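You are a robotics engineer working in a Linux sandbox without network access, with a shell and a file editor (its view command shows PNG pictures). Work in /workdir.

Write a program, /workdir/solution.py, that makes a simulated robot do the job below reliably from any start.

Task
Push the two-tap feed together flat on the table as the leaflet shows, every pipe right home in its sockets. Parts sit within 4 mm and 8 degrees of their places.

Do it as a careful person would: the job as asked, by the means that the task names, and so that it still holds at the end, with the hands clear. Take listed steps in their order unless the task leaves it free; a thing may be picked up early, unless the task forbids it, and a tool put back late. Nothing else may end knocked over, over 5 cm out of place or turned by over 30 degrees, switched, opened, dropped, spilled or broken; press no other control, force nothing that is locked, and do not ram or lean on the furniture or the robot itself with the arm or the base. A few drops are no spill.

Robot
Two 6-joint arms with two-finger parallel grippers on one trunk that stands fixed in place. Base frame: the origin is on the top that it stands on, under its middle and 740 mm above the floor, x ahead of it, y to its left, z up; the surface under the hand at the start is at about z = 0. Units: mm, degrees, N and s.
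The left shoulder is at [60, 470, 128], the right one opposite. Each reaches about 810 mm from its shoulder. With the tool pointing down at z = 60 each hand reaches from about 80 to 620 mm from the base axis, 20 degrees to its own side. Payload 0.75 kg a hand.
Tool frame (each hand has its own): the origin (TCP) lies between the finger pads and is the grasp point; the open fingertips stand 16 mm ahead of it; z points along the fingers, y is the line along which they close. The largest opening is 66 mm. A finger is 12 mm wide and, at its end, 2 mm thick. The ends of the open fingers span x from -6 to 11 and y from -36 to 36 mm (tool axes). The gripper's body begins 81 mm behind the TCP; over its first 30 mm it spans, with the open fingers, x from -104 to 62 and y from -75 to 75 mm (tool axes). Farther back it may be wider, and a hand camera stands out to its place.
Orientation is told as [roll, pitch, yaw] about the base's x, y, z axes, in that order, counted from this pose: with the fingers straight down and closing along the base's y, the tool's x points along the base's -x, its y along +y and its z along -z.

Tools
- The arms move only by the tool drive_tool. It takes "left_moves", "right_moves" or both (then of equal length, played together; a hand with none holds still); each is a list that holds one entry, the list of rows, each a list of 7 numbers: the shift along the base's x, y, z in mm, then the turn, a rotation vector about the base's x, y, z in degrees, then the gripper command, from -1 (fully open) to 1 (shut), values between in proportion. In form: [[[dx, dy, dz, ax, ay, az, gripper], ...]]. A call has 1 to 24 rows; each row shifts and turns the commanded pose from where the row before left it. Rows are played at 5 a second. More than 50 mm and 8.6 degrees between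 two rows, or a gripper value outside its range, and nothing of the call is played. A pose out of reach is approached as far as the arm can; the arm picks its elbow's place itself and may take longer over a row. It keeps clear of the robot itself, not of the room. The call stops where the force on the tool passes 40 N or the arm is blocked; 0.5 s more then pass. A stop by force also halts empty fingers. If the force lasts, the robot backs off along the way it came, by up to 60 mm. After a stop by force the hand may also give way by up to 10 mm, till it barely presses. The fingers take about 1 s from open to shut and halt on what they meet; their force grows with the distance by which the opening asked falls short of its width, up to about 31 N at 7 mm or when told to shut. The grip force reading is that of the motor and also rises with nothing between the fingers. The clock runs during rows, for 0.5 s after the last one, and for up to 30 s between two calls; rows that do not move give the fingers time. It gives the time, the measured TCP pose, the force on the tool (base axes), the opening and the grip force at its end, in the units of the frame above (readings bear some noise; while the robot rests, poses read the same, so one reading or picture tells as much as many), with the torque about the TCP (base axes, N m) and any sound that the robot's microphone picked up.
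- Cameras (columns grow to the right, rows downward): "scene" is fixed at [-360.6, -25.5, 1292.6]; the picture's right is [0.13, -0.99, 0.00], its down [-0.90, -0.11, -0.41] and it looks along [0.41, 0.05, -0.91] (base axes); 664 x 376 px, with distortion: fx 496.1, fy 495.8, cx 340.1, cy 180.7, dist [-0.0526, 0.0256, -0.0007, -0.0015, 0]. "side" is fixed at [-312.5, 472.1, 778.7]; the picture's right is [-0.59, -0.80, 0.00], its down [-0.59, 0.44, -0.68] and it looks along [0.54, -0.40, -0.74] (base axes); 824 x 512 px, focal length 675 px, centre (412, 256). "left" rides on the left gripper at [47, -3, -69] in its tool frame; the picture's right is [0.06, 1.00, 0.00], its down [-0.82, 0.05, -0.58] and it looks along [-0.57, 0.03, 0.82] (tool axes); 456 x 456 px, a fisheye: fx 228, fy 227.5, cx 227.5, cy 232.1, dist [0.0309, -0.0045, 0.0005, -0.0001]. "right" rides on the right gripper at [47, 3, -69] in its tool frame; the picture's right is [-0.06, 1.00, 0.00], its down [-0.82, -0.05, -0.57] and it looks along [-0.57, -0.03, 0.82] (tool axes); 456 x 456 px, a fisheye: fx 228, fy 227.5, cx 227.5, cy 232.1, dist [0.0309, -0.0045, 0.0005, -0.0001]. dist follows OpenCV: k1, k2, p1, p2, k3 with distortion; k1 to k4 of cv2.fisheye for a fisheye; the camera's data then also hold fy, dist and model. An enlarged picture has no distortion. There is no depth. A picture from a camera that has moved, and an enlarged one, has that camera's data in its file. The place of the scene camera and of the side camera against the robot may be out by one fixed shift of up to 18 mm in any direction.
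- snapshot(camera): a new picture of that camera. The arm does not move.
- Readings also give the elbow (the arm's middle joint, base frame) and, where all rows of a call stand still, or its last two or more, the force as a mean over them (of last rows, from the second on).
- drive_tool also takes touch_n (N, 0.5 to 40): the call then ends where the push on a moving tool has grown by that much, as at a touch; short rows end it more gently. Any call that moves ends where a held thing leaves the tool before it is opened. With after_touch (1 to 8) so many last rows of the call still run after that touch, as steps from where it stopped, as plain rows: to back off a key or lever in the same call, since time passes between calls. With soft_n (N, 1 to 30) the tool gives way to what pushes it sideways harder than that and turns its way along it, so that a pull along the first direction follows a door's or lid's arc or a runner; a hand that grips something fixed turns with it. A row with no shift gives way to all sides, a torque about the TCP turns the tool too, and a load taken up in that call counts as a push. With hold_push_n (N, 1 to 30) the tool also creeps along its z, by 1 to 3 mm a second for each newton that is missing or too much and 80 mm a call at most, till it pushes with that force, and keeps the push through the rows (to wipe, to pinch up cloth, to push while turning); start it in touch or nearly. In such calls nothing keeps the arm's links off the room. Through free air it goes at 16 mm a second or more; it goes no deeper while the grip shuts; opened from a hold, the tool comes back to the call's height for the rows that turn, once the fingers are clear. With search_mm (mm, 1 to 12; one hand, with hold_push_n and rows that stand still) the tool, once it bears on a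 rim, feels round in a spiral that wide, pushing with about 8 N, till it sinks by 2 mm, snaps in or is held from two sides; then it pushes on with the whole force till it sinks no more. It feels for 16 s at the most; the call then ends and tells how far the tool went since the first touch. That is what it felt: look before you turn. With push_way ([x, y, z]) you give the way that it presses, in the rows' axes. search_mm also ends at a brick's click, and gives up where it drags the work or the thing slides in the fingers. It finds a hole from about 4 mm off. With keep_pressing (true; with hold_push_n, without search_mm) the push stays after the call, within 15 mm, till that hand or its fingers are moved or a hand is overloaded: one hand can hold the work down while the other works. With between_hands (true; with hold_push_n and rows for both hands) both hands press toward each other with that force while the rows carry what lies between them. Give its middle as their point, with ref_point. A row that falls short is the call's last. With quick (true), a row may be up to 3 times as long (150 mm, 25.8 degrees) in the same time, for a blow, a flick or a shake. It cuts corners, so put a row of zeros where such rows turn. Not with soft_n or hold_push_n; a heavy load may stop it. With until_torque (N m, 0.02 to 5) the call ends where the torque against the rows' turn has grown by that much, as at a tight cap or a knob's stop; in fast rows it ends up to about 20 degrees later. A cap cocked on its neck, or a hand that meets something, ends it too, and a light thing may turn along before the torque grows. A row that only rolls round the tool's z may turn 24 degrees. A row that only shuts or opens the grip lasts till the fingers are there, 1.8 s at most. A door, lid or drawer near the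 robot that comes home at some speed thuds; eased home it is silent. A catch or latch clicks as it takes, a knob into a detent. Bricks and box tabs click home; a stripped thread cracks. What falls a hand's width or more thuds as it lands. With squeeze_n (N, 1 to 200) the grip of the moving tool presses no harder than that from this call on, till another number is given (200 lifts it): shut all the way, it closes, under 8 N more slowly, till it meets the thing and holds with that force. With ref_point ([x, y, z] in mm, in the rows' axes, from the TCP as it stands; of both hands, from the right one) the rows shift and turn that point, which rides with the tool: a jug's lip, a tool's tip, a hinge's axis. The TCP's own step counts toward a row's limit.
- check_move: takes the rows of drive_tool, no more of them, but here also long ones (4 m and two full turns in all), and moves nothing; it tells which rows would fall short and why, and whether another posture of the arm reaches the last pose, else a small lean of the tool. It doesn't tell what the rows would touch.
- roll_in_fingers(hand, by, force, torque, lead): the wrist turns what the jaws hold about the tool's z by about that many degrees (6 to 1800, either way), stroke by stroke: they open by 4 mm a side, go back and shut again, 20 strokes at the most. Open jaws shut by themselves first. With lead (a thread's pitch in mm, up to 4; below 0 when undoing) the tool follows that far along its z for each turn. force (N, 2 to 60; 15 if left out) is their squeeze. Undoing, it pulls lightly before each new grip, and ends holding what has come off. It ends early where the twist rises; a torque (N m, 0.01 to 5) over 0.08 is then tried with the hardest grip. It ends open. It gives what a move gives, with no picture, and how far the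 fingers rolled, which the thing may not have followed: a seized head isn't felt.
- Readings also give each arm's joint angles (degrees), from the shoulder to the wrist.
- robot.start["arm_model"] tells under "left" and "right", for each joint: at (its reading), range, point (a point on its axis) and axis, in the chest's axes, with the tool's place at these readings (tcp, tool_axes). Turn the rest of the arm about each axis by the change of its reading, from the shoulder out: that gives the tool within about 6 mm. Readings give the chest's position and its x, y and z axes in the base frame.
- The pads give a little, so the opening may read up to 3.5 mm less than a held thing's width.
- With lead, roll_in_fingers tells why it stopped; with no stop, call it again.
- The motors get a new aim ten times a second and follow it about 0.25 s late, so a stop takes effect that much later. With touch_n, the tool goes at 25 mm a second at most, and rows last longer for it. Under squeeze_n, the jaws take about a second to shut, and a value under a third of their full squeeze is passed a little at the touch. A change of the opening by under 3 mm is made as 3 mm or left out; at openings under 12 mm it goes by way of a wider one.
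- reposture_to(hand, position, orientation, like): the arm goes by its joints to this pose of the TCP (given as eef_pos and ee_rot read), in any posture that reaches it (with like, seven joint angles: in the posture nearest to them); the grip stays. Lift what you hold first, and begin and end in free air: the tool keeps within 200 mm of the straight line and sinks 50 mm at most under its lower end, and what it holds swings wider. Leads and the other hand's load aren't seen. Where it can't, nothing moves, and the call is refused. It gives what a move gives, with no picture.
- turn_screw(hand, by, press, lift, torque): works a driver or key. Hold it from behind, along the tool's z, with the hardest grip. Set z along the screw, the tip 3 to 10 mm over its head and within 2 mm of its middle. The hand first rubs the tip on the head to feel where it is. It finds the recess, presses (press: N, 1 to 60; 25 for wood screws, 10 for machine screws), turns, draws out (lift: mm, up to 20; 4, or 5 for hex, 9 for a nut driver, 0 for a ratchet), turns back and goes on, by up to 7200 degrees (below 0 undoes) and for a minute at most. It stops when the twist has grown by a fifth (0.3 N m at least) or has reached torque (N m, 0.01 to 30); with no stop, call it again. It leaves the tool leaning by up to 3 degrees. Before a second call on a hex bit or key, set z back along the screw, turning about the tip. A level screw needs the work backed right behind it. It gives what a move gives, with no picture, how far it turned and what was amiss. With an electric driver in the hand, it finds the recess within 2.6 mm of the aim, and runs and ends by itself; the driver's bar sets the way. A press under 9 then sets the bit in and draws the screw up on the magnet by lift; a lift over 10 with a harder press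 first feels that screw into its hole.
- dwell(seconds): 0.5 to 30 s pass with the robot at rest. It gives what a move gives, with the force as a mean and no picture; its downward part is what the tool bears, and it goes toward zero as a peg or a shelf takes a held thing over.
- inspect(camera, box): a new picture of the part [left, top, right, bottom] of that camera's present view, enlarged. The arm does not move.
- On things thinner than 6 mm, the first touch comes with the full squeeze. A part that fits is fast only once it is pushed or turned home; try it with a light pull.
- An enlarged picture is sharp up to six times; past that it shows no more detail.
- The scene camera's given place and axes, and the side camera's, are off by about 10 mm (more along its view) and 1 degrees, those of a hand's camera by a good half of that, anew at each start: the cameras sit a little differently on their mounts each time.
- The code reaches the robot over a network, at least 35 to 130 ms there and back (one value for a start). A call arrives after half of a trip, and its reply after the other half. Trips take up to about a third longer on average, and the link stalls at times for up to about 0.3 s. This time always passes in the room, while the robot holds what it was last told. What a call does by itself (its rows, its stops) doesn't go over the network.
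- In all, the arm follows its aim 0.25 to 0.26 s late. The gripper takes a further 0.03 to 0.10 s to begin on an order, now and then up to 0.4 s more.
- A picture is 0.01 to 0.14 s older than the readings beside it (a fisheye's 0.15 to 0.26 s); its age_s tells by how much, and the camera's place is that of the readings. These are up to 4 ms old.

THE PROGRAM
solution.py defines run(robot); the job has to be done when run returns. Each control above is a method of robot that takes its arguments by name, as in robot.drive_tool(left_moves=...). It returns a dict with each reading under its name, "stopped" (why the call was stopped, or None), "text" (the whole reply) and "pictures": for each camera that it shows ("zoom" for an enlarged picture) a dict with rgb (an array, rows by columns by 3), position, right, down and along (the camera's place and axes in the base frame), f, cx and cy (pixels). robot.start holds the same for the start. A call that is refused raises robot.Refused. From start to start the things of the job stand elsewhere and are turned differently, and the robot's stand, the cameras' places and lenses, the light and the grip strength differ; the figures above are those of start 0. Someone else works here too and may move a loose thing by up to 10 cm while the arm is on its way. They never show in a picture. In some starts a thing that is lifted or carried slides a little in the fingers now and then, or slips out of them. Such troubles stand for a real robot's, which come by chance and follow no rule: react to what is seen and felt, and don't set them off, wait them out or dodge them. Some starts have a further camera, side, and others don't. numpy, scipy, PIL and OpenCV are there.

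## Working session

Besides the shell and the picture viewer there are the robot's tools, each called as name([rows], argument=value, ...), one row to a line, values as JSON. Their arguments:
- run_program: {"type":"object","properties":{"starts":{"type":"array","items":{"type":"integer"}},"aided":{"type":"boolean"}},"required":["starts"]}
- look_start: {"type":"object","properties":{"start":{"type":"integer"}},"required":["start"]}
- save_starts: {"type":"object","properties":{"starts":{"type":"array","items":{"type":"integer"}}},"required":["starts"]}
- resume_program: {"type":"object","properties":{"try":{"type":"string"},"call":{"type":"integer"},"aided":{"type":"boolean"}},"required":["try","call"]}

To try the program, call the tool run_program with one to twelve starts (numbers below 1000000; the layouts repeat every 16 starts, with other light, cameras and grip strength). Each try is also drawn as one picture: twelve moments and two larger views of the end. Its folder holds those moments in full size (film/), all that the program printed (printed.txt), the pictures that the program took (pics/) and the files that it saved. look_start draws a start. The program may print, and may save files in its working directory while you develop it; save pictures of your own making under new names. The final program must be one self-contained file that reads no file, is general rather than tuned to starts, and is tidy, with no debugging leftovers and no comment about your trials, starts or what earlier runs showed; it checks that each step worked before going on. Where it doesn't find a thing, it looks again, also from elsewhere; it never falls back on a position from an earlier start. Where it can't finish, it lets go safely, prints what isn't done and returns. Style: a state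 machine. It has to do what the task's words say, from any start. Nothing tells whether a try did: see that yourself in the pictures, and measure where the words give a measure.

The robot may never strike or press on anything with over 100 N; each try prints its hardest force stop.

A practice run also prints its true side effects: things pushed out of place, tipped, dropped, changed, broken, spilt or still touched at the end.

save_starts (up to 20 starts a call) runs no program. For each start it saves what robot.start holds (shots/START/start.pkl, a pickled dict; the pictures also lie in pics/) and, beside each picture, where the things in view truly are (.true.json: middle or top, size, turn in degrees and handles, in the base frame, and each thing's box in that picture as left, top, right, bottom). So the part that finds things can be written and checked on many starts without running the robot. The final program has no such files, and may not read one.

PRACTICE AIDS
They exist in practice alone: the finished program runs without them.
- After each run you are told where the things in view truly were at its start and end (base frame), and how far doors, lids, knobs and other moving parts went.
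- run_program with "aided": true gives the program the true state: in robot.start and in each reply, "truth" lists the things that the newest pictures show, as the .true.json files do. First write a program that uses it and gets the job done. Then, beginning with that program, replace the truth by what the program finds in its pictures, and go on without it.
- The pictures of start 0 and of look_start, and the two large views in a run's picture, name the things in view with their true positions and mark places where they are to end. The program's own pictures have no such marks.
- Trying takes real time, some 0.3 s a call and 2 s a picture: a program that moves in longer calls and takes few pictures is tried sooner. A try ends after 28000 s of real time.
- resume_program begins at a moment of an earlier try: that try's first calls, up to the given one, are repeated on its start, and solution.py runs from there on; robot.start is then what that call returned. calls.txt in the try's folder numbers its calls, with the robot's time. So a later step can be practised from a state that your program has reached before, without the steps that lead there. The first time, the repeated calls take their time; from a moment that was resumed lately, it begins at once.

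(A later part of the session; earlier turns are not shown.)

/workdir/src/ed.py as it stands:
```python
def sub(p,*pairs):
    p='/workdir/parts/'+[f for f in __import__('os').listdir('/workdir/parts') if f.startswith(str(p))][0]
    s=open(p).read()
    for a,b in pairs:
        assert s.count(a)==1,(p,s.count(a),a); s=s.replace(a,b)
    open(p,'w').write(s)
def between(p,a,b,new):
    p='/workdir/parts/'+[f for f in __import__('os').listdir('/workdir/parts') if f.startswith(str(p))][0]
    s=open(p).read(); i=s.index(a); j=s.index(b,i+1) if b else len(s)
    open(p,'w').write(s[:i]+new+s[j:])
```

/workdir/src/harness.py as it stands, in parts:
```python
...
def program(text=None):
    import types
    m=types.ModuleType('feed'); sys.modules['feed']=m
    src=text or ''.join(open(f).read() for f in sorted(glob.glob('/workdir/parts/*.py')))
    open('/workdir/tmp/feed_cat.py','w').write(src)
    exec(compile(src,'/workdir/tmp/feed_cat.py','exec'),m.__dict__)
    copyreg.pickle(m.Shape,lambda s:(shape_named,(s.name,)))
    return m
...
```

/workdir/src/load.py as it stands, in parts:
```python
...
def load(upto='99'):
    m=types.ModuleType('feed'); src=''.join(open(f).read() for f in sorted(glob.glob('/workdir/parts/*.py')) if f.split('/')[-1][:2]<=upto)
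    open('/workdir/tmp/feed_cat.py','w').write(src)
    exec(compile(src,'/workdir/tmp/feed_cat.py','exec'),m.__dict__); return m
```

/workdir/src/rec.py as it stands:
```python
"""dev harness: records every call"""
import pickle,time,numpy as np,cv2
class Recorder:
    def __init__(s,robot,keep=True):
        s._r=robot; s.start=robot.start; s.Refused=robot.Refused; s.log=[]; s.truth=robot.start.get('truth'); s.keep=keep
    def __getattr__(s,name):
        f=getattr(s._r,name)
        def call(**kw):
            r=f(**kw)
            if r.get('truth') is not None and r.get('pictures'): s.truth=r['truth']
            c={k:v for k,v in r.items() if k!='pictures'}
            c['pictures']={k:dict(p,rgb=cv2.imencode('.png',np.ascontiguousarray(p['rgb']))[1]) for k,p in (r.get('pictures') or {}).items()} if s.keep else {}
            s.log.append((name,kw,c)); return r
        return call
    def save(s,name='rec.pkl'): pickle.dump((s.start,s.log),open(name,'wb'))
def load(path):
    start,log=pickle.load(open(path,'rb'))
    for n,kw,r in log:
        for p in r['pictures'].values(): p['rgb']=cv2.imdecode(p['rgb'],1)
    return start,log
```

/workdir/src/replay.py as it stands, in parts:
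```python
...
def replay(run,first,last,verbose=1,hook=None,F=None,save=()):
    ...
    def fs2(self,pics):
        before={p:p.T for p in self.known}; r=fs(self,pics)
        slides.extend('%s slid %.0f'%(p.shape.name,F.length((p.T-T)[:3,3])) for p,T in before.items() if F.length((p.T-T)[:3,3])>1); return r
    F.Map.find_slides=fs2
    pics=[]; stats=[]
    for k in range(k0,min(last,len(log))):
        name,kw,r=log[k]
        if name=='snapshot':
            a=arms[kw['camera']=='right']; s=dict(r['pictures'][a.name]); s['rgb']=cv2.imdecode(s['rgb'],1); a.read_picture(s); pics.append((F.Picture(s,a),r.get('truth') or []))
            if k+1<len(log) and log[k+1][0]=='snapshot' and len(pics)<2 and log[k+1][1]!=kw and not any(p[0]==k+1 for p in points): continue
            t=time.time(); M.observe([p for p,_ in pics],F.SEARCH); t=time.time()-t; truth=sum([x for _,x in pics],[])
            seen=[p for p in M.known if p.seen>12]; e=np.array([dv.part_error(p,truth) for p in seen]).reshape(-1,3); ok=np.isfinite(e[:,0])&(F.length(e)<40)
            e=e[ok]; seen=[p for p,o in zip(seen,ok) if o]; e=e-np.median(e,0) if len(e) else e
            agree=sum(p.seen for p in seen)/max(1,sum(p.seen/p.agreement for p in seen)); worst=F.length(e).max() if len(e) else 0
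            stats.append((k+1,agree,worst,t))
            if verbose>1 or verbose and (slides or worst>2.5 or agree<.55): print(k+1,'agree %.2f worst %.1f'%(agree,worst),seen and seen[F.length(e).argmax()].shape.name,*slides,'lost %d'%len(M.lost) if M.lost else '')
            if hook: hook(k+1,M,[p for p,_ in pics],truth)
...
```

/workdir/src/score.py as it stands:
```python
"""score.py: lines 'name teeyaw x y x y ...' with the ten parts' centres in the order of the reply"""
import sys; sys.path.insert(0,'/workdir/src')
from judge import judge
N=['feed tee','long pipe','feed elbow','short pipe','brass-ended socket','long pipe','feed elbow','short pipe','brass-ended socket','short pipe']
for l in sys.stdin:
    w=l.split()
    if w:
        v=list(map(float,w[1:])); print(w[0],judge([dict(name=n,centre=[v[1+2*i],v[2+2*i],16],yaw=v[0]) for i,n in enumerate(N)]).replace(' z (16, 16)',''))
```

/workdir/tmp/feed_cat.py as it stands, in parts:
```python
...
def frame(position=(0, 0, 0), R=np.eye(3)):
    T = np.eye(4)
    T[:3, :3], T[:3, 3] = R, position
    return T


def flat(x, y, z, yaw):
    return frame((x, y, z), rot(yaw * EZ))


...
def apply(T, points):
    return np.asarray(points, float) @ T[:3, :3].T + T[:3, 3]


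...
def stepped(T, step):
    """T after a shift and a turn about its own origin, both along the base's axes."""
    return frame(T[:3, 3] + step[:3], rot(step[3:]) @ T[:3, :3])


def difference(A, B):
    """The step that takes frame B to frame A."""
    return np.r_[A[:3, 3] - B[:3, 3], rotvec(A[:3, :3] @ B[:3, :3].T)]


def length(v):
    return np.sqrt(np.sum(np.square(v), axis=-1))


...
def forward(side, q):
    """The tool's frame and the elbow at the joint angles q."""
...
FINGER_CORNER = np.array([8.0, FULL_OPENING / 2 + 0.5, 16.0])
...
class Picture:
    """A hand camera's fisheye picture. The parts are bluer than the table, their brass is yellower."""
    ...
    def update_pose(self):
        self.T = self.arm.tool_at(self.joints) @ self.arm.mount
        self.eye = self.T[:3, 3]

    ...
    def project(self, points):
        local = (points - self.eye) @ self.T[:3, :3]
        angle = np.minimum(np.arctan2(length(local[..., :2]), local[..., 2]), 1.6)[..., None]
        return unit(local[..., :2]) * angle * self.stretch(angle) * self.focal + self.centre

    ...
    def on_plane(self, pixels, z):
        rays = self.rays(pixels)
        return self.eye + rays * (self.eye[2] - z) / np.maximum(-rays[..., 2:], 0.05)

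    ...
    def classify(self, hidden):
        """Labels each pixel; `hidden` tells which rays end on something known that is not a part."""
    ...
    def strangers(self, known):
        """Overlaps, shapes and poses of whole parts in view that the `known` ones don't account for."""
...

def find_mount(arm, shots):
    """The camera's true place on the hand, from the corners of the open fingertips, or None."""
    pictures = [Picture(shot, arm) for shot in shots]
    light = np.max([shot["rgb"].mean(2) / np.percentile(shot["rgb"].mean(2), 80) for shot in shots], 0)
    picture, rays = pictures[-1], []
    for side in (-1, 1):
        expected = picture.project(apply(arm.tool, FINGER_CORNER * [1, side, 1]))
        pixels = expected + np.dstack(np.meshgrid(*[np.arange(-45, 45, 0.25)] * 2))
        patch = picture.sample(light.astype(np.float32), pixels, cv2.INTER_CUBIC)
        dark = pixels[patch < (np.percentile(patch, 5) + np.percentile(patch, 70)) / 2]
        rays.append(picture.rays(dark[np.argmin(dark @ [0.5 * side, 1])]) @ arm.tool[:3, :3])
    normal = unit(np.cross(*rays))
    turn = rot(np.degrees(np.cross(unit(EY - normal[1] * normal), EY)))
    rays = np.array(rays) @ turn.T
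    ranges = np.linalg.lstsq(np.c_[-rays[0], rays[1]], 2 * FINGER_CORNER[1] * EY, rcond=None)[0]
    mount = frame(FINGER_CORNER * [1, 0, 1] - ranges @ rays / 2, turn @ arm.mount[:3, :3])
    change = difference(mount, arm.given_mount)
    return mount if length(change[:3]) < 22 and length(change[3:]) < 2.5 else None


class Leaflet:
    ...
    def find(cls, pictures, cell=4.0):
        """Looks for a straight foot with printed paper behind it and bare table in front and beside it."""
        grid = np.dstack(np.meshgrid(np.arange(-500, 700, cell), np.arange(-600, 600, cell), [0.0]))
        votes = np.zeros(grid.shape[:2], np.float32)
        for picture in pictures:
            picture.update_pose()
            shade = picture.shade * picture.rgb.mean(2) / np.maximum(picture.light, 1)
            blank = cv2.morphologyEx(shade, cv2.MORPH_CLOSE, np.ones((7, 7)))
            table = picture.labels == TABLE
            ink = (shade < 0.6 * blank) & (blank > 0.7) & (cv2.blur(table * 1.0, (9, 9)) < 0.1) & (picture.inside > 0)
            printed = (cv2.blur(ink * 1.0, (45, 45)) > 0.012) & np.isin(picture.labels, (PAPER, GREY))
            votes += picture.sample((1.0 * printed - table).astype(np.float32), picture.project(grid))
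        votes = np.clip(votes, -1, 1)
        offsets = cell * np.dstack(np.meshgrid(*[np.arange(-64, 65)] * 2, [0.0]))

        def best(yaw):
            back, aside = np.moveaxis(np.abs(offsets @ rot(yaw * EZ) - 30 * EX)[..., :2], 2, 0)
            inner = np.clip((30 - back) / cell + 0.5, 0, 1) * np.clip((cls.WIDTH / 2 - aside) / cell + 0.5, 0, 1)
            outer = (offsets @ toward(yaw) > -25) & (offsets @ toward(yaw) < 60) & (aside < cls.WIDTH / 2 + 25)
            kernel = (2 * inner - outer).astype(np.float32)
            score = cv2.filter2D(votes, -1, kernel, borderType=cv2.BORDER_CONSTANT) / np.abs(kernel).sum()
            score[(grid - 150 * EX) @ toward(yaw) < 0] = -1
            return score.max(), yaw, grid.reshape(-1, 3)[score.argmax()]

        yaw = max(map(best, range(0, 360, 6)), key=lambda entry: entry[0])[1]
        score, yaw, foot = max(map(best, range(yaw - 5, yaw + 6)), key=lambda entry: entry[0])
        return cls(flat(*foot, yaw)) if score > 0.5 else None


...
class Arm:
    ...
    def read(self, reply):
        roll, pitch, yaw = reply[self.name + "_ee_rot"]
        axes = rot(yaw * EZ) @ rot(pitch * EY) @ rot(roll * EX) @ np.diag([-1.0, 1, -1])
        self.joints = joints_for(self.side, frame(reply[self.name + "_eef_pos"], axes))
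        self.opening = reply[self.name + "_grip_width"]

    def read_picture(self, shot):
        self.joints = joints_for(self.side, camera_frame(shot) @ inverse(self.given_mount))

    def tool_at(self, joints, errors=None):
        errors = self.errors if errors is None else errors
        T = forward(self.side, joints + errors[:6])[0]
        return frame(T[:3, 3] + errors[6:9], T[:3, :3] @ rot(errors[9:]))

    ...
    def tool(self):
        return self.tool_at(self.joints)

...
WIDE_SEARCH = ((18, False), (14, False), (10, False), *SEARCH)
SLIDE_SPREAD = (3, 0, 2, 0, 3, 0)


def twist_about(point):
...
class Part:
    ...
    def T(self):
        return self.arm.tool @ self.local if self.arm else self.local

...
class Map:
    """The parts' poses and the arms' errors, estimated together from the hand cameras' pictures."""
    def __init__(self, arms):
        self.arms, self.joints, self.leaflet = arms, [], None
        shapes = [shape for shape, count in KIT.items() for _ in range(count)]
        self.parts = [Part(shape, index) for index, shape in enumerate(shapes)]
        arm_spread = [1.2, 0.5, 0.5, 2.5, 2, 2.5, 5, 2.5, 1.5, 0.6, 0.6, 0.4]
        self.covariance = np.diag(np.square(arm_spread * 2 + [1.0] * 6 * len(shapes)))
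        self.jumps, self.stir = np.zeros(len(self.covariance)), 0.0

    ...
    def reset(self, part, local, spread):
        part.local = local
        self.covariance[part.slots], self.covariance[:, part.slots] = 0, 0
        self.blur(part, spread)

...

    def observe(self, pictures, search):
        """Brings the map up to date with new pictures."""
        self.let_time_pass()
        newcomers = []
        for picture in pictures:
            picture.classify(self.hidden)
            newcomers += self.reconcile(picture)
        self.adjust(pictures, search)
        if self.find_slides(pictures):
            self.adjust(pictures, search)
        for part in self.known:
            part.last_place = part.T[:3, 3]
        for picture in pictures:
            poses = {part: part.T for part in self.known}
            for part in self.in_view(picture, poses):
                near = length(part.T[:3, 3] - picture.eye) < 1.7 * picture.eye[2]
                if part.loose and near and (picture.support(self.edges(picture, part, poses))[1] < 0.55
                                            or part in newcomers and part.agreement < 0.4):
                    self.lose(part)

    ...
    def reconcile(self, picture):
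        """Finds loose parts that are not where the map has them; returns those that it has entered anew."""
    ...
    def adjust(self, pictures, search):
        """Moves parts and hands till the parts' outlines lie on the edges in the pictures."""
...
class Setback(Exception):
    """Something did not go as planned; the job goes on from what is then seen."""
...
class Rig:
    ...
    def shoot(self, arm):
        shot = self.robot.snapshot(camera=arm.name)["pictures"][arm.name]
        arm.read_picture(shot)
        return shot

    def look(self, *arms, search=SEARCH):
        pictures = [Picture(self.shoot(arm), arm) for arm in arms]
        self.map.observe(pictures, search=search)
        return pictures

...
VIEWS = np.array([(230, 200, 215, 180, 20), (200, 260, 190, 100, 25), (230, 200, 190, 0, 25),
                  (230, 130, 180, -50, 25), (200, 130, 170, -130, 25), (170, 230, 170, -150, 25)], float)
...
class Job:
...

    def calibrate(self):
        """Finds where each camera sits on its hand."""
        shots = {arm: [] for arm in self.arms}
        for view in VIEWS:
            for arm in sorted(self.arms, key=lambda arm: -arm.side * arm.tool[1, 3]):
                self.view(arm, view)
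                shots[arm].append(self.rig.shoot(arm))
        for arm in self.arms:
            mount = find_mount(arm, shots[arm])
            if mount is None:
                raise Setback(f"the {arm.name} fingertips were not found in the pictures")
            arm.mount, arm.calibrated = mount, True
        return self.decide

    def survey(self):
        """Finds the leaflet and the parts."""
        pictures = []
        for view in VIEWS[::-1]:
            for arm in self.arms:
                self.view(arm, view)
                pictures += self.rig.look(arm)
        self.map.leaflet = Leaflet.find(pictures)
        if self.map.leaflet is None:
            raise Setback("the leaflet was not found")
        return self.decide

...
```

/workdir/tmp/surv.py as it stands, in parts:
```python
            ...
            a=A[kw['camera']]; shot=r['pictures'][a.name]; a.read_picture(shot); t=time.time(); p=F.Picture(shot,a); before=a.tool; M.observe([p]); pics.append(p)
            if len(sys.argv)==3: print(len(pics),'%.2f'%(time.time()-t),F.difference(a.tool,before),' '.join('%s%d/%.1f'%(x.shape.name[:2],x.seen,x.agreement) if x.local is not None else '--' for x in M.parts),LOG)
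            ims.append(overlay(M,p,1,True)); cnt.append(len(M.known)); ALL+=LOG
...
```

View /workdir/tmp/v.png

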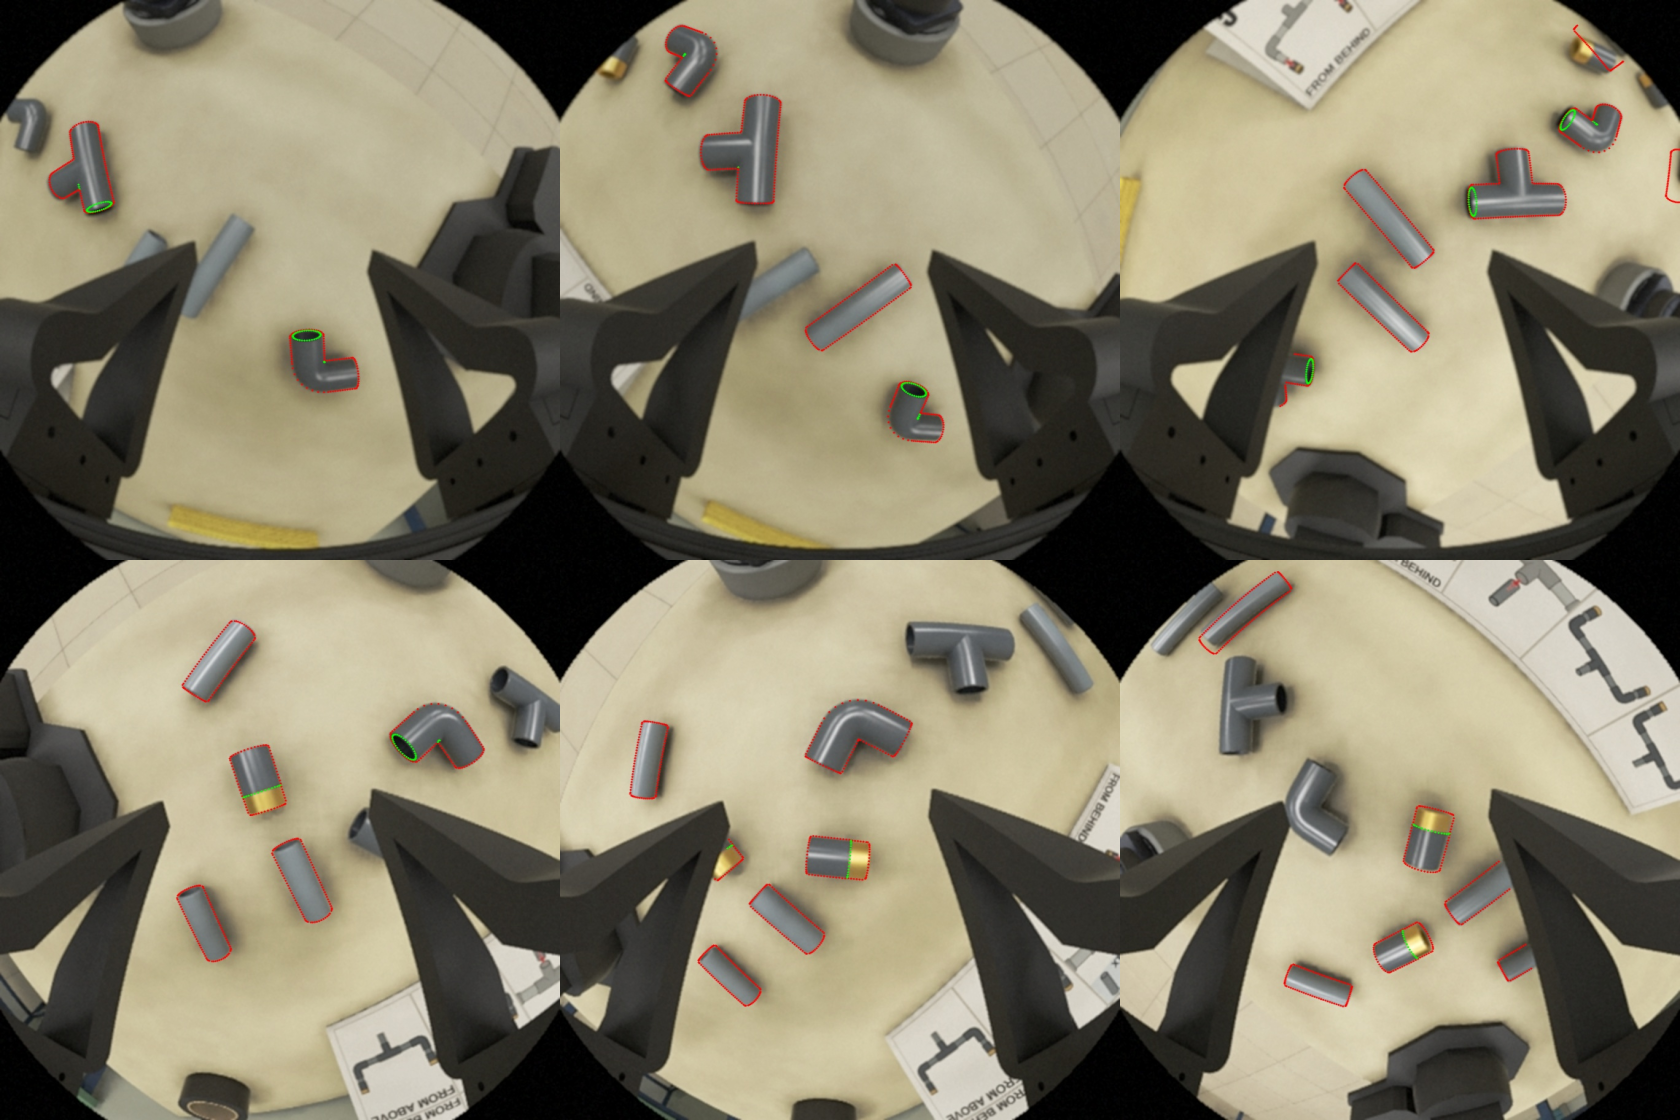

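```bash
cd /workdir; cat src/tr.py | head -30; cat > tmp/t3.py <<'E'
import sys,pickle,gzip; sys.path[:0]=['src','tmp']
import harness,numpy as np,cv2,rec,dv
from scipy.optimize import least_squares
F=harness.program(); np.set_printoptions(precision=1,suppress=True,linewidth=200)
run='031_start30'
TR=[(F.TEE,205,27,-131),(F.LONG_PIPE,265,132,-97),(F.LONG_PIPE,211,198,-92),(F.ELBOW,189,-92,-75),(F.ELBOW,236,335,127),(F.SHORT_PIPE,246,-250,-94),(F.SHORT_PIPE,243,-352,-101),(F.SHORT_PIPE,49,-222,-123),(F.SOCKET,241,-174,-55),(F.SOCKET,154,-242,-101)]
def pose(s,x,y,yaw):
    if s is F.TEE: return F.flat(x,y,16,yaw)@F.frame((0,-15.5,0))
    if s is F.ELBOW: return F.flat(x,y,16,yaw)@F.frame((-15.5,-15.5,0))
    return F.flat(x,y,s.radius,yaw+90)
start,log=rec.load(f'runs/{run}/rec.pkl'); P=pickle.load(gzip.open(f'runs/{run}/points.pkl'))
blob=[p for p in P if p[1]=='survey'][0][2]; out={'left':[],'right':[]}
for k in range(0,100):
    if log[k][0]!='snapshot': continue
    job=pickle.loads(blob); M=job.map; a=M.arms[log[k][1]['camera']=='right']
    for p,t in zip(M.parts,TR): M.reset(p,pose(*t),[.4,.4,.1,.1,.1,.4])
    if out[a.name]: a.errors=out[a.name][-1][3]
    s=log[k][2]['pictures'][a.name]; a.read_picture(s); pic=F.Picture(s,a); pic.classify(M.hidden)
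    M.covariance*=np.outer(*[np.r_[[2]*24,[1]*60]]*2)
    cov=M.covariance.copy()
    for search in (((30,False),(22,False))+F.WIDE_SEARCH,F.SEARCH): M.covariance=cov.copy(); M.adjust([pic],search)
    n=sum(p.seen for p in M.parts); ag=n/sum(p.seen/p.agreement for p in M.parts if p.seen)
    print(k+1,a.name[0],int(n),'%.2f'%ag,F.difference(pic.T,F.forward(a.side,a.joints)[0]@a.mount),a.joints.round())
    if ag>.55 and n>150: out[a.name].append((a.joints,pic.T,a,a.errors))
for name,L in out.items():
    a=L[0][2]
    for free in (0,1):
        def res(x): return np.r_[np.concatenate([F.difference(a.tool_at(q,x[:12])@F.stepped(a.mount,x[12:]*free),T)*[1,1,1,3,3,3] for q,T,_,_ in L]),x/np.r_[[1.2,.5,.5,2.5,2,2.5,5,2.5,1.5,.6,.6,.4],5,5,5,1,1,1]*.7]
        r=least_squares(res,np.zeros(18)); print(name,len(L),r.x,'rms',np.sqrt((r.fun[:-18].reshape(-1,6)**2).mean(0)))
E
OMP_NUM_THREADS=1 python tmp/t3.py
```

```text
from vis import *
KIND={'long pipe':'long','short pipe':'short','feed elbow':'elbow','feed tee':'tee','brass-ended socket':'socket'}
def true_pose(t):
    k=KIND[t['name']]; c=np.array(t['centre'],float); a=t['yaw']
    if k in('long','short','socket'): return k,frame(c,Rz(a+90)@Ry(t['tilt']-90))
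    if k=='tee': return k,frame(c-15.3*unit(a+90),Rz(a))
    return k,frame(c-15.3*(unit(a)+unit(a+90)),Rz(a))
def true_bodies(truth,spread=(.4,.4,.05,.05,.05,.4)):
    out=[]
    for t in truth:
        if t['name'] in KIND:
            k,T=true_pose(t); b=Item(T,spread,SHAPES[k]); b.kind=k; out.append(b)
    return out
np.set_printoptions(precision=1,suppress=True,linewidth=200)
2 r 623 0.77 [-0.1  1.1 -4.9 -2.6 -3.9  4.3] [49. -0. 95. 15. 99. 49.]
4 l 478 0.78 [ 9.9  1.6 -0.4  3.   1.2  0.6] [48. -0. 94. 15. 99. 49.]
6 l 453 0.56 [ 3.8  0.4  3.6  2.9 -1.5  0.7] [ 62.  -4. 106.  -7. 103. -19.]
8 r 755 0.80 [ 4.5  3.3  3.2 -1.7 -3.5  4.8] [ 61.  -4. 105.  -7. 103. -19.]
10 r 501 0.78 [ 1.3  9.8  9.4 -1.7 -4.1  4.9] [  73.  -12.  114.  -25.   73. -101.]
12 l 291 0.78 [ 5.9  1.3  1.9  1.5 -1.4  1. ] [  72.  -12.  114.  -25.   73. -102.]
14 l 509 0.66 [ 5.2  3.  -1.8  1.4 -0.3  0.8] [  68.   -9.  114.  -11.   52. -157.]
16 r 687 0.80 [-3.3  8.4  5.  -1.9 -4.6  5.1] [  68.  -10.  114.  -11.   53. -157.]
19 r 638 0.77 [-4.6  1.7 -6.  -2.3 -4.4  5.1] [ 55.  -3. 109.  25.  67.  98.]
22 l 466 0.74 [ 7.3  3.1 -2.8  2.3  1.6 -0.1] [ 55.  -3. 109.  25.  68.  98.]
24 l 380 0.78 [ 6.4  3.5 -1.9  2.6  1.4 -0.2] [ 47. -15. 121.  25.  81.  71.]
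26 r 588 0.75 [-2.6 -1.4 -7.1 -2.6 -4.1  5. ] [ 47. -16. 120.  25.  81.  71.]
27 l 382 0.79 [ 6.5  3.5 -1.8  2.6  1.4 -0.2] [ 47. -15. 121.  25.  81.  71.]
29 r 562 0.76 [-3.8 -2.  -7.2 -2.5 -4.2  5.2] [ 47. -14. 121.  25.  81.  72.]
31 l 434 0.75 [ 6.6  3.2 -2.8  2.4  1.5 -0.2] [ 54.  -2. 108.  26.  70.  95.]
33 r 639 0.79 [-5.3  1.5 -7.  -2.4 -4.3  5.2] [ 52.  -2. 108.  28.  71.  94.]
36 l 541 0.73 [ 7.   4.  -2.2  1.4  0.1  0.8] [  67.  -10.  114.   -9.   54. -160.]
39 r 641 0.78 [-2.6  7.8  4.4 -2.  -4.4  5.1] [  65.  -10.  114.   -6.   54. -158.]
41 l 311 0.73 [ 2.6  1.2  3.4  1.8 -1.9  1.2] [  71.  -14.  116.  -23.   72. -104.]
43 r 511 0.75 [ 1.8  9.6  9.5 -1.9 -4.3  4.9] [  70.  -16.  117.  -22.   71. -101.]
45 l 485 0.59 [ 2.7  0.6  3.1  2.9 -1.7  0.7] [ 61.  -6. 109.  -7. 100. -18.]
47 r 741 0.79 [ 4.9  2.6  3.  -1.8 -3.6  4.8] [ 60.  -7. 108.  -7. 101. -16.]
49 l 469 0.78 [ 2.4  4.  -0.7  2.6 -0.1  0.7] [49. -1. 96. 14. 97. 49.]
51 r 633 0.76 [-0.8  1.  -5.3 -2.9 -4.   4.3] [46. -2. 96. 16. 98. 51.]
54 l 310 0.59 [ 5.9  3.2 -0.3  2.5 -0.1  0.3] [ 65.   7. 101.   9.  75.  62.]
56 l 245 0.60 [ 5.7  3.8  1.1  2.3 -1.   0.4] [76. 12. 94.  8. 80. 44.]
60 r 373 0.71 [-6.2  3.9 -4.2 -3.4 -3.7  5.7] [ 40. -21. 134.  26.  50. 122.]
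63 l 324 0.65 [ 2.3  4.7 -2.6  1.3 -0.1  0. ] [ 67.  -1. 114.  10.  44. 153.]
66 r 452 0.77 [-7.3  5.1 -0.9 -1.8 -4.8  5.9] [ 62. -17. 131.  18.  43. 146.]
68 r 558 0.80 [-7.6  5.8 -1.4 -2.  -4.7  5.8] [ 61. -11. 125.  20.  44. 144.]
71 l 326 0.65 [ 2.5  5.2 -2.9  1.3  0.   0.1] [ 67.  -1. 115.  11.  44. 152.]
74 r 478 0.78 [-7.1  5.2 -0.5 -1.7 -4.8  5.8] [ 64. -14. 128.  17.  43. 150.]
77 l 331 0.67 [ 1.8  4.7 -3.   1.3 -0.1  0. ] [ 67.  -1. 115.  12.  44. 151.]
80 r 470 0.78 [-7.7  5.3 -0.7 -1.6 -4.8  5.9] [ 64. -14. 128.  17.  43. 150.]
82 r 490 0.78 [-7.4  6.2 -0.3 -1.3 -4.9  5.7] [ 65. -14. 127.  18.  43. 149.]
85 l 327 0.65 [ 2.8  4.9 -2.7  1.3  0.2  0. ] [ 67.  -1. 115.  11.  44. 151.]
88 r 466 0.78 [-7.9  5.3 -0.7 -1.6 -4.8  5.9] [ 64. -14. 128.  17.  43. 150.]
90 r 424 0.73 [-7.4  5.8  1.5 -0.5 -4.9  5.9] [ 75. -15. 129.  12.  41. 163.]
92 r 447 0.78 [-7.6  5.  -0.1 -1.3 -5.   5.8] [ 69. -17. 130.  15.  42. 154.]
95 l 331 0.66 [ 2.9  4.7 -2.8  1.3  0.1 -0. ] [ 67.  -2. 115.  12.  44. 151.]
98 r 460 0.78 [-7.7  5.3 -0.7 -1.6 -4.8  5.9] [ 65. -13. 128.  16.  43. 151.]
left 19 [ 0.7  0.5  0.1 -1.5  1.2  1.7  6.8  2.4  3.5 -0.1  0.7 -0.   0.   0.   0.   0.   0.   0. ] rms [1.9 1.  0.7 0.6 1.3 0.3]
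left 19 [ 0.5  0.4  0.2 -1.5  1.1  1.3  5.9  1.1  0.2 -0.1  0.2 -0.   0.1  0.1 -3.7 -0.2  0.4 -0.2] rms [1.9 0.9 0.6 0.7 1.2 0.3]
right 22 [ 1.5  0.1 -0.2 -4.8 -0.2 -2.4 -1.5  3.7  0.4  0.5 -0.1 -0.1  0.   0.   0.   0.   0.   0. ] rms [0.7 0.5 0.4 0.4 0.4 0.2]
right 22 [ 1.5  0.1 -0.2 -4.8 -0.2 -2.1 -1.6  3.7  1.3  0.1 -0.  -0.1 -0.1  0.1  0.9  0.4 -0.1 -0.3] rms [0.7 0.5 0.4 0.3 0.4 0.2]
```

```bash
cd /workdir; cat > tmp/t4.py <<'E'
import sys,pickle,gzip; sys.path[:0]=['src','tmp']
import harness,numpy as np,cv2,replay,dv
F=harness.program(); np.set_printoptions(precision=1,suppress=True,linewidth=200)
lay,lose=F.Map.lay,F.Map.lose
def lay2(s,p,T,*a): print('     lay',p.shape.name,T[:2,3],'was',None if p.local is None else p.T[:2,3]); lay(s,p,T,*a)
def lose2(s,p): print('     lose',p.shape.name,p.T[:2,3],p.seen,round(p.agreement,2)); lose(s,p)
F.Map.lay,F.Map.lose=lay2,lose2
def hook(k,M,pics,truth):
    a=pics[0].arm; sd=np.sqrt(np.diag(M.covariance))[a.slots]
    print(k,a.name[0],F.difference(pics[0].T,F.forward(a.side,a.joints)[0]@a.mount),a.errors[:9],'sd',sd[:9],' '.join('%s%d/%.1f'%(p.shape.name[:2],p.seen,p.agreement) for p in M.known if p.seen))
replay.replay('031_start30',26,48,0,hook,F)
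E
OMP_NUM_THREADS=1 python tmp/t4.py | sed 's/  */ /g'
```

```text
 lay tee [194.6 11.1] was None
 lay elbow [256.7 318.5] was None
27 l [-0.6 0.1 1. 0.7 -0.4 0. ] [ 0.1 -0.1 -0.2 -0.6 0.3 0.5 -0.2 -0.2 0.5] sd [1. 0.4 0.4 0.9 1.2 1.9 4.8 2.6 1.6] te89/0.5 el102/0.8
 lay elbow [172.6 -61.3] was None
 lay short pipe [ 229.9 -245.6] was None
 lay short pipe [ 26.8 -198.3] was None
 lay short pipe [ 216.4 -344. ] was None
 lay socket [ 140.4 -230.1] was None
 lose tee [201.2 6. ] 25.0 0.14
29 r [-7.1 5.7 -4.6 -1.6 -2.7 1.2] [ 1.9 0.1 -0.1 -2.3 -1.3 1. -3.6 2.3 -0.1] sd [0.9 0.4 0.4 0.7 0.8 1.3 4.4 2.5 1.6] el102/0.8 sh74/0.8 sh82/0.9 sh82/0.9 so84/1.0
 lay long pipe [211.4 179.2] was None
 lay tee [196.6 14.1] was None
 lay elbow [ 173.9 -114.5] was [171.7 -67.7]
31 l [ 2.4 -4.5 0.3 0.5 -0.8 -0. ] [-0.1 0.1 -0.3 -0.3 -0.2 -0. 1.3 -3.1 0.5] sd [0.7 0.4 0.4 0.6 0.7 0.8 4.6 2.5 1.8] te92/0.7 lo103/0.9 el71/0.6 el61/0.7
 lay short pipe [ 20.4 -201.3] was [ 34.8 -200.3]
 lay elbow [158.7 -64.7] was [ 174. -108.4]
 lay socket [ 223.8 -163.9] was None
 lose tee [193.4 16.7] 8.0 0.04
 lose long pipe [211.5 180.7] 8.0 0.15
33 r [-8.2 5.8 -4.4 -1.2 -3.6 3.5] [ 1. 0.2 -0.1 -2.8 -0.6 -2. -4.7 6. 0.7] sd [0.6 0.4 0.4 0.6 0.6 0.7 4.3 2.4 1.7] el83/0.8 sh76/0.8 sh86/1.0 sh80/0.9 so21/0.6 so82/0.9
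 lay long pipe [202.7 182.7] was None
 lay long pipe [255.2 117.2] was None
 lay tee [182. 19.3] was None
 lay elbow [ 155.7 -104.1] was [165.5 -70.4]
 lose socket [ 144.5 -230. ] 0.0 0.0
 lose socket [ 233.5 -165.8] 11.0 0.12
36 l [ 0.3 -4.8 2.7 -0.4 -0.4 0.3] [ 0.2 0.1 -0.2 -0.6 0.1 0.8 0.1 -5. 1.4] sd [0.6 0.4 0.4 0.4 0.4 0.7 4.4 2.4 1.8] te110/0.6 lo93/0.8 lo83/0.7 el60/0.7 el62/0.5 sh17/0.3
 lay socket [ 230. -167.7] was None
 lay socket [ 139.1 -233.9] was None
 lose tee [183. 16.6] 34.0 0.2
 lose long pipe [206.2 181.7] 12.0 0.18
 lose elbow [ 154.4 -111.1] 9.0 0.09
39 r [-4.2 13.1 -5.5 -2.7 -2. 2.7] [ 0.8 0.2 -0. -1.9 0.5 -1.8 -1.3 9.6 -4.6] sd [0.6 0.3 0.3 0.3 0.3 0.7 4.1 2.3 1.7] lo51/0.5 sh33/0.5 sh84/1.0 sh32/0.8 so45/0.5 so63/0.7
 lay long pipe [204. 181.6] was None
 lose socket [ 228.7 -170. ] 10.0 0.11
41 l [ 0.3 -4.2 3. -0.3 -1. 0.3] [ 0.7 -0.1 -0.2 -0.4 0.5 1.1 4.1 -4.2 1.1] sd [0.5 0.3 0.3 0.3 0.3 0.7 4.2 2.3 1.8] lo96/0.9 lo73/0.7 el35/0.8 sh4/0.3
 lay socket [ 227.8 -173.8] was None
43 r [ 0.1 15.7 -0.9 -2.3 -1.3 2.9] [ 1.4 0.1 0. -2.3 0.4 -1.3 1.1 11.1 -3.6] sd [0.5 0.3 0.3 0.2 0.3 0.6 3.9 2.3 1.7] lo11/0.3 lo61/0.6 sh37/0.4 sh70/0.8 sh20/0.6 so48/0.5 so73/0.8
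 lay tee [183.9 15. ] was None
 lay elbow [ 158.2 -113.8] was None
45 l [ 1.3 -5.7 1.9 1.2 -0.8 -0.1] [ 0.7 -0.1 -0.2 -0.4 0.4 1. 4.2 -3.4 -0.2] sd [0.5 0.3 0.3 0.3 0.3 0.6 4.1 2.2 1.8] te132/0.8 lo77/0.7 lo68/0.6 el27/0.3 el54/0.6 sh20/0.2 sh3/0.1 so5/0.1 so23/0.3
 lay elbow [161. -68.8] was [ 159. -110.1]
 lose tee [185.1 16.6] 28.0 0.13
47 r [ 1.2 11.7 -1.5 -2. -1. 3.5] [ 1.3 0.5 -0.2 -2.5 0.6 -1.4 -1. 10.9 -2.2] sd [0.5 0.3 0.3 0.2 0.3 0.6 3.7 2.1 1.6] lo67/0.6 lo46/0.4 el78/0.6 sh35/0.4 sh17/0.8 sh71/0.8 so90/0.7 so56/0.9
031_start30 10 looks; agree [0.0, 0.0, 0.0] worst [0.0, 0.0, 0.0] time 0.3
```

```bash
cd /workdir
cat > tmp/e12.py <<'E'
import sys; sys.path.insert(0,'/workdir/src')
from ed import *
sub(60,('''        arm_spread = [1.2, 0.5, 0.5, 2.5, 2, 2.5, 5, 2.5, 1.5, 0.6, 0.6, 0.4]
        self.covariance = np.diag(np.square(arm_spread * 2 + [1.0] * 6 * len(shapes)))
''','''        self.covariance = np.diag(np.square(ARM_SPREAD * 2 + (1.0,) * 6 * len(shapes)))
'''),
('SLIDE_SPREAD = (3, 0, 2, 0, 3, 0)\n','SLIDE_SPREAD = (3, 0, 2, 0, 3, 0)\nARM_SPREAD = (1.2, 0.5, 0.5, 2.5, 2, 2.5, 5, 2.5, 1.5, 0.6, 0.6, 0.4)\n'),
('''    def observe(self, pictures, search):
''','''    def align(self, pictures):
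        """A first estimate of the arms' errors: those with which the pictures agree on where the parts lie."""
        sightings = [(picture, shape, picture.project(T[:3, 3]))
                     for picture in pictures for _, shape, T in picture.strangers([])]
        pairs = [(i, j) for (i, first), (j, second) in itertools.combinations(enumerate(sightings), 2)
                 if first[0] is not second[0] and first[1] is second[1]]

        def misses(errors):
            for arm in self.arms:
                arm.errors = errors[arm.slots]
            for picture in pictures:
                picture.update_pose()
            spots = [picture.on_plane(pixel, shape.radius)[:2] for picture, shape, pixel in sightings]
            return np.reshape([spots[i] - spots[j] for i, j in pairs], (-1, 2))

        errors, prior = np.zeros(24), np.diag(1 / np.square(ARM_SPREAD * 2))
        for reach in np.geomspace(50, 8, 12):
            J = np.transpose([(misses(errors + step) - misses(errors)).ravel() / 0.1 for step in 0.1 * np.eye(24)])
            miss = misses(errors)
            weighted = J.T * np.repeat(1 / (1 + (length(miss) / reach) ** 2) ** 2, 2) / (5 + reach / 4) ** 2
            self.covariance[:24, :24] = np.linalg.inv(prior + weighted @ J)
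            errors = errors - self.covariance[:24, :24] @ (weighted @ miss.ravel() + prior @ errors)
        misses(errors)

    def observe(self, pictures, search):
'''))
sub(40,('''def find_mount(arm, shots):
    """The camera's true place on the hand, from the corners of the open fingertips, or None."""
    pictures = [Picture(shot, arm) for shot in shots]
    light = np.max([shot["rgb"].mean(2) / np.percentile(shot["rgb"].mean(2), 80) for shot in shots], 0)
''','''def find_mount(arm, pictures):
    """The camera's true place on the hand, from the corners of the open fingertips, or None."""
    light = np.max([picture.rgb.mean(2) / np.percentile(picture.rgb.mean(2), 80) for picture in pictures], 0)
'''),('picture.project(apply(arm.tool, FINGER_CORNER * [1, side, 1]))','picture.project(apply(tool, FINGER_CORNER * [1, side, 1]))'),
('''    picture, rays = pictures[-1], []
''','''    picture, tool, rays = pictures[-1], arm.tool_at(pictures[-1].joints), []
'''),(' @ arm.tool[:3, :3])\n',' @ tool[:3, :3])\n'))
between(90,'    def calibrate(self):','    def survey(self):','''    def calibrate(self):
        """Finds where each camera sits on its hand, and how far the hands are from where they are read."""
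        pictures = []
        for view in VIEWS:
            for arm in sorted(self.arms, key=lambda arm: -arm.side * arm.tool[1, 3]):
                self.view(arm, view)
                pictures.append(self.rig.shoot(arm))
        for arm in self.arms:
            mount = find_mount(arm, [picture for picture in pictures if picture.arm is arm])
            if mount is None:
                raise Setback(f"the {arm.name} fingertips were not found in the pictures")
            arm.mount, arm.calibrated = mount, True
        self.map.align(pictures)
        return self.decide

''')
sub(60,('''        sightings = [(picture, shape''','''        for picture in pictures:
            picture.update_pose()
        sightings = [(picture, shape'''),('''        newcomers = []
        for picture in pictures:
            picture.classify(self.hidden)
            newcomers += self.reconcile(picture)
''','''        newcomers = [part for picture in pictures for part in self.reconcile(picture)]
'''))
sub(80,('''        arm.read_picture(shot)
        return shot
''','''        arm.read_picture(shot)
        picture = Picture(shot, arm)
        picture.classify(self.map.hidden)
        return picture
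'''),('[Picture(self.shoot(arm), arm) for arm in arms]','[self.shoot(arm) for arm in arms]'))
E
python tmp/e12.py
python - <<'E'
s=open('/workdir/src/replay.py').read()
s=s.replace("pics.append((F.Picture(s,a),r.get('truth') or []))","pics.append((F.Picture(s,a),r.get('truth') or [])); pics[-1][0].classify(M.hidden)")
open('/workdir/src/replay.py','w').write(s)
E
cat > tmp/align_test.py <<'E'
import sys,pickle,gzip,time,copy; sys.path[:0]=['src','tmp']
import harness,numpy as np,cv2
F=harness.program(); np.set_printoptions(precision=1,suppress=True,linewidth=200)
rng=np.random.default_rng(0); N=int(sys.argv[1])
for run in sys.argv[2:]:
    start,log=pickle.load(open(f'runs/{run}/rec.pkl','rb')); P=pickle.load(gzip.open(f'runs/{run}/points.pkl'))
    ks=[p for p in P if p[1]=='survey'][0][0]; ref=pickle.loads([p for p in P if p[0]>=120][0][2]).arms
    if run=='031_start30': ref[0].errors=np.array([.7,.5,.1,-1.5,1.2,1.7,6.8,2.4,3.5,-.1,.7,0]); ref[1].errors=np.array([1.5,.1,-.2,-4.8,-.2,-2.4,-1.5,3.7,.4,.5,-.1,-.1])
    out=[]
    for trial in range(N):
        job=pickle.loads(P[0][2]); M=job.map; pics=[]; refs=[]
        add={a:np.zeros(6) if not trial else r.errors[:6]-np.clip(rng.normal(size=6),-1.8,1.8)*[1.2,.5,.5,3,2.5,3] for a,r in zip(M.arms,ref)}
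        for name,kw,r in log[:ks]:
            if name=='snapshot':
                i=int(kw['camera']=='right'); a=M.arms[i]; s=dict(r['pictures'][a.name]); s['rgb']=cv2.imdecode(s['rgb'],1); a.read_picture(s); refs.append(ref[i].tool_at(a.joints)@ref[i].mount); a.joints=a.joints+add[a]
                pics.append(F.Picture(s,a)); pics[-1].classify(M.hidden)
        for a in M.arms: a.mount=F.find_mount(a,[p for p in pics if p.arm is a])
        def err():
            for p in pics: p.update_pose()
            e=np.array([p.on_plane(p.centre,15)[:2]-(T[:3,3]+T[:3,2]*(15-T[2,3])/T[2,2])[:2] for p,T in zip(pics,refs)]); ang=max(F.length(F.difference(p.T,T)[3:]) for p,T in zip(pics,refs))
            return F.length(e-e.mean(0)).max(),ang
        b=err(); t=time.time(); M.align(pics); t=time.time()-t; out.append('%.0f/%.1f>%.1f/%.1f'%(*b,*err()))
        if not trial: n=sum(len(p.strangers([])) for p in pics); sd=np.sqrt(np.diag(M.covariance))[:6]; dm=max(F.length(F.difference(a.mount,r.mount)) for a,r in zip(M.arms,ref))
    print(run,n,'%.1fs'%t,'dm %.1f'%dm,sd,*out,flush=True)
E
(OMP_NUM_THREADS=1 python tmp/align_test.py 4 031_start{30,29,31,1013,2002,3008} 022_start{1,5,8} > tmp/o1.txt 2>&1 &  OMP_NUM_THREADS=1 python tmp/align_test.py 4 024_start{2,3,4,6,7,9,10,11} > tmp/o2.txt 2>&1; wait); cat tmp/o1.txt tmp/o2.txt
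```

```text
031_start30 44 3.7s dm 0.0 [0.8 0.4 0.4 0.7 0.5 0.7] 16/7.3>2.7/1.1 14/5.2>2.5/1.0 35/5.2>4.3/0.8 16/4.1>5.9/2.0
031_start29 37 3.5s dm 0.0 [0.8 0.4 0.4 0.9 0.6 0.9] 11/3.7>2.7/1.0 17/9.0>2.9/2.0 12/4.7>2.7/1.4 28/6.7>1.9/0.5
031_start31 46 3.8s dm 0.0 [0.7 0.4 0.4 0.8 0.6 0.7] 25/6.3>4.3/1.2 14/5.8>2.8/1.2 16/8.8>3.5/1.5 22/5.4>4.9/1.7
031_start1013 43 3.6s dm 0.0 [1.  0.4 0.4 0.8 0.6 0.7] 7/4.2>5.2/1.2 26/5.1>3.6/0.6 16/6.7>4.2/0.9 25/7.2>4.0/0.6
031_start2002 32 2.8s dm 0.0 [0.9 0.5 0.4 1.3 0.8 0.9] 4/2.8>4.3/1.1 18/5.5>7.4/2.4 27/6.2>3.2/1.4 29/7.1>5.4/1.2
031_start3008 44 3.3s dm 0.0 [0.7 0.4 0.4 0.8 0.7 0.8] 14/3.9>1.5/0.7 16/6.0>1.4/0.5 41/7.1>3.3/0.8 26/5.7>2.0/0.6
022_start1 37 2.9s dm 0.0 [1.  0.4 0.4 0.8 0.6 0.7] 16/6.0>3.5/1.4 26/8.3>4.2/2.1 24/7.9>10.1/2.7 30/6.0>3.6/0.9
022_start5 51 2.9s dm 0.0 [0.7 0.4 0.4 0.6 0.5 0.6] 7/4.2>1.1/0.3 24/3.3>1.4/0.7 17/5.6>1.8/0.5 30/5.2>3.1/0.8
022_start8 40 3.1s dm 0.0 [0.9 0.4 0.4 0.7 0.6 0.7] 10/4.1>4.0/1.2 15/6.2>2.8/1.5 16/6.2>3.3/1.0 22/3.9>4.1/1.3
024_start2 37 3.4s dm 0.0 [0.7 0.4 0.4 0.8 0.5 0.7] 3/2.4>1.7/0.6 12/4.8>3.1/1.5 29/4.5>2.7/0.7 12/4.0>1.8/0.9
024_start3 39 3.4s dm 0.0 [0.7 0.4 0.4 0.6 0.4 0.7] 15/5.9>1.9/1.2 18/9.1>2.6/1.3 16/4.3>3.5/1.2 21/6.5>2.5/1.4
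024_start4 44 4.0s dm 0.0 [0.9 0.5 0.4 0.8 0.7 0.8] 13/4.4>3.6/1.0 16/5.3>5.1/1.7 16/9.0>3.6/1.8 22/6.0>4.7/1.0
024_start6 47 3.8s dm 0.0 [0.7 0.4 0.4 0.6 0.4 0.7] 9/2.5>2.0/0.5 24/5.1>2.1/0.5 17/6.6>3.2/1.1 21/7.0>3.0/0.8
024_start7 43 3.1s dm 0.0 [0.7 0.4 0.4 0.6 0.4 0.7] 14/4.3>2.4/0.7 16/5.6>2.8/1.0 30/6.0>3.0/0.8 27/7.0>4.0/1.0
024_start9 51 3.9s dm 0.0 [0.6 0.4 0.4 0.5 0.4 0.6] 10/3.2>1.9/0.5 20/5.9>1.9/0.5 43/7.0>2.1/0.7 25/5.9>3.0/0.6
024_start10 54 4.1s dm 0.0 [0.8 0.4 0.4 1.1 0.8 0.8] 15/7.7>3.0/2.1 26/8.5>5.6/0.8 26/8.3>7.8/2.1 32/5.7>5.9/1.0
024_start11 49 3.2s dm 0.0 [0.7 0.4 0.4 0.7 0.5 0.7] 10/4.3>1.3/0.7 27/3.9>2.5/0.9 22/6.2>2.9/0.8 33/5.5>6.3/1.9
```

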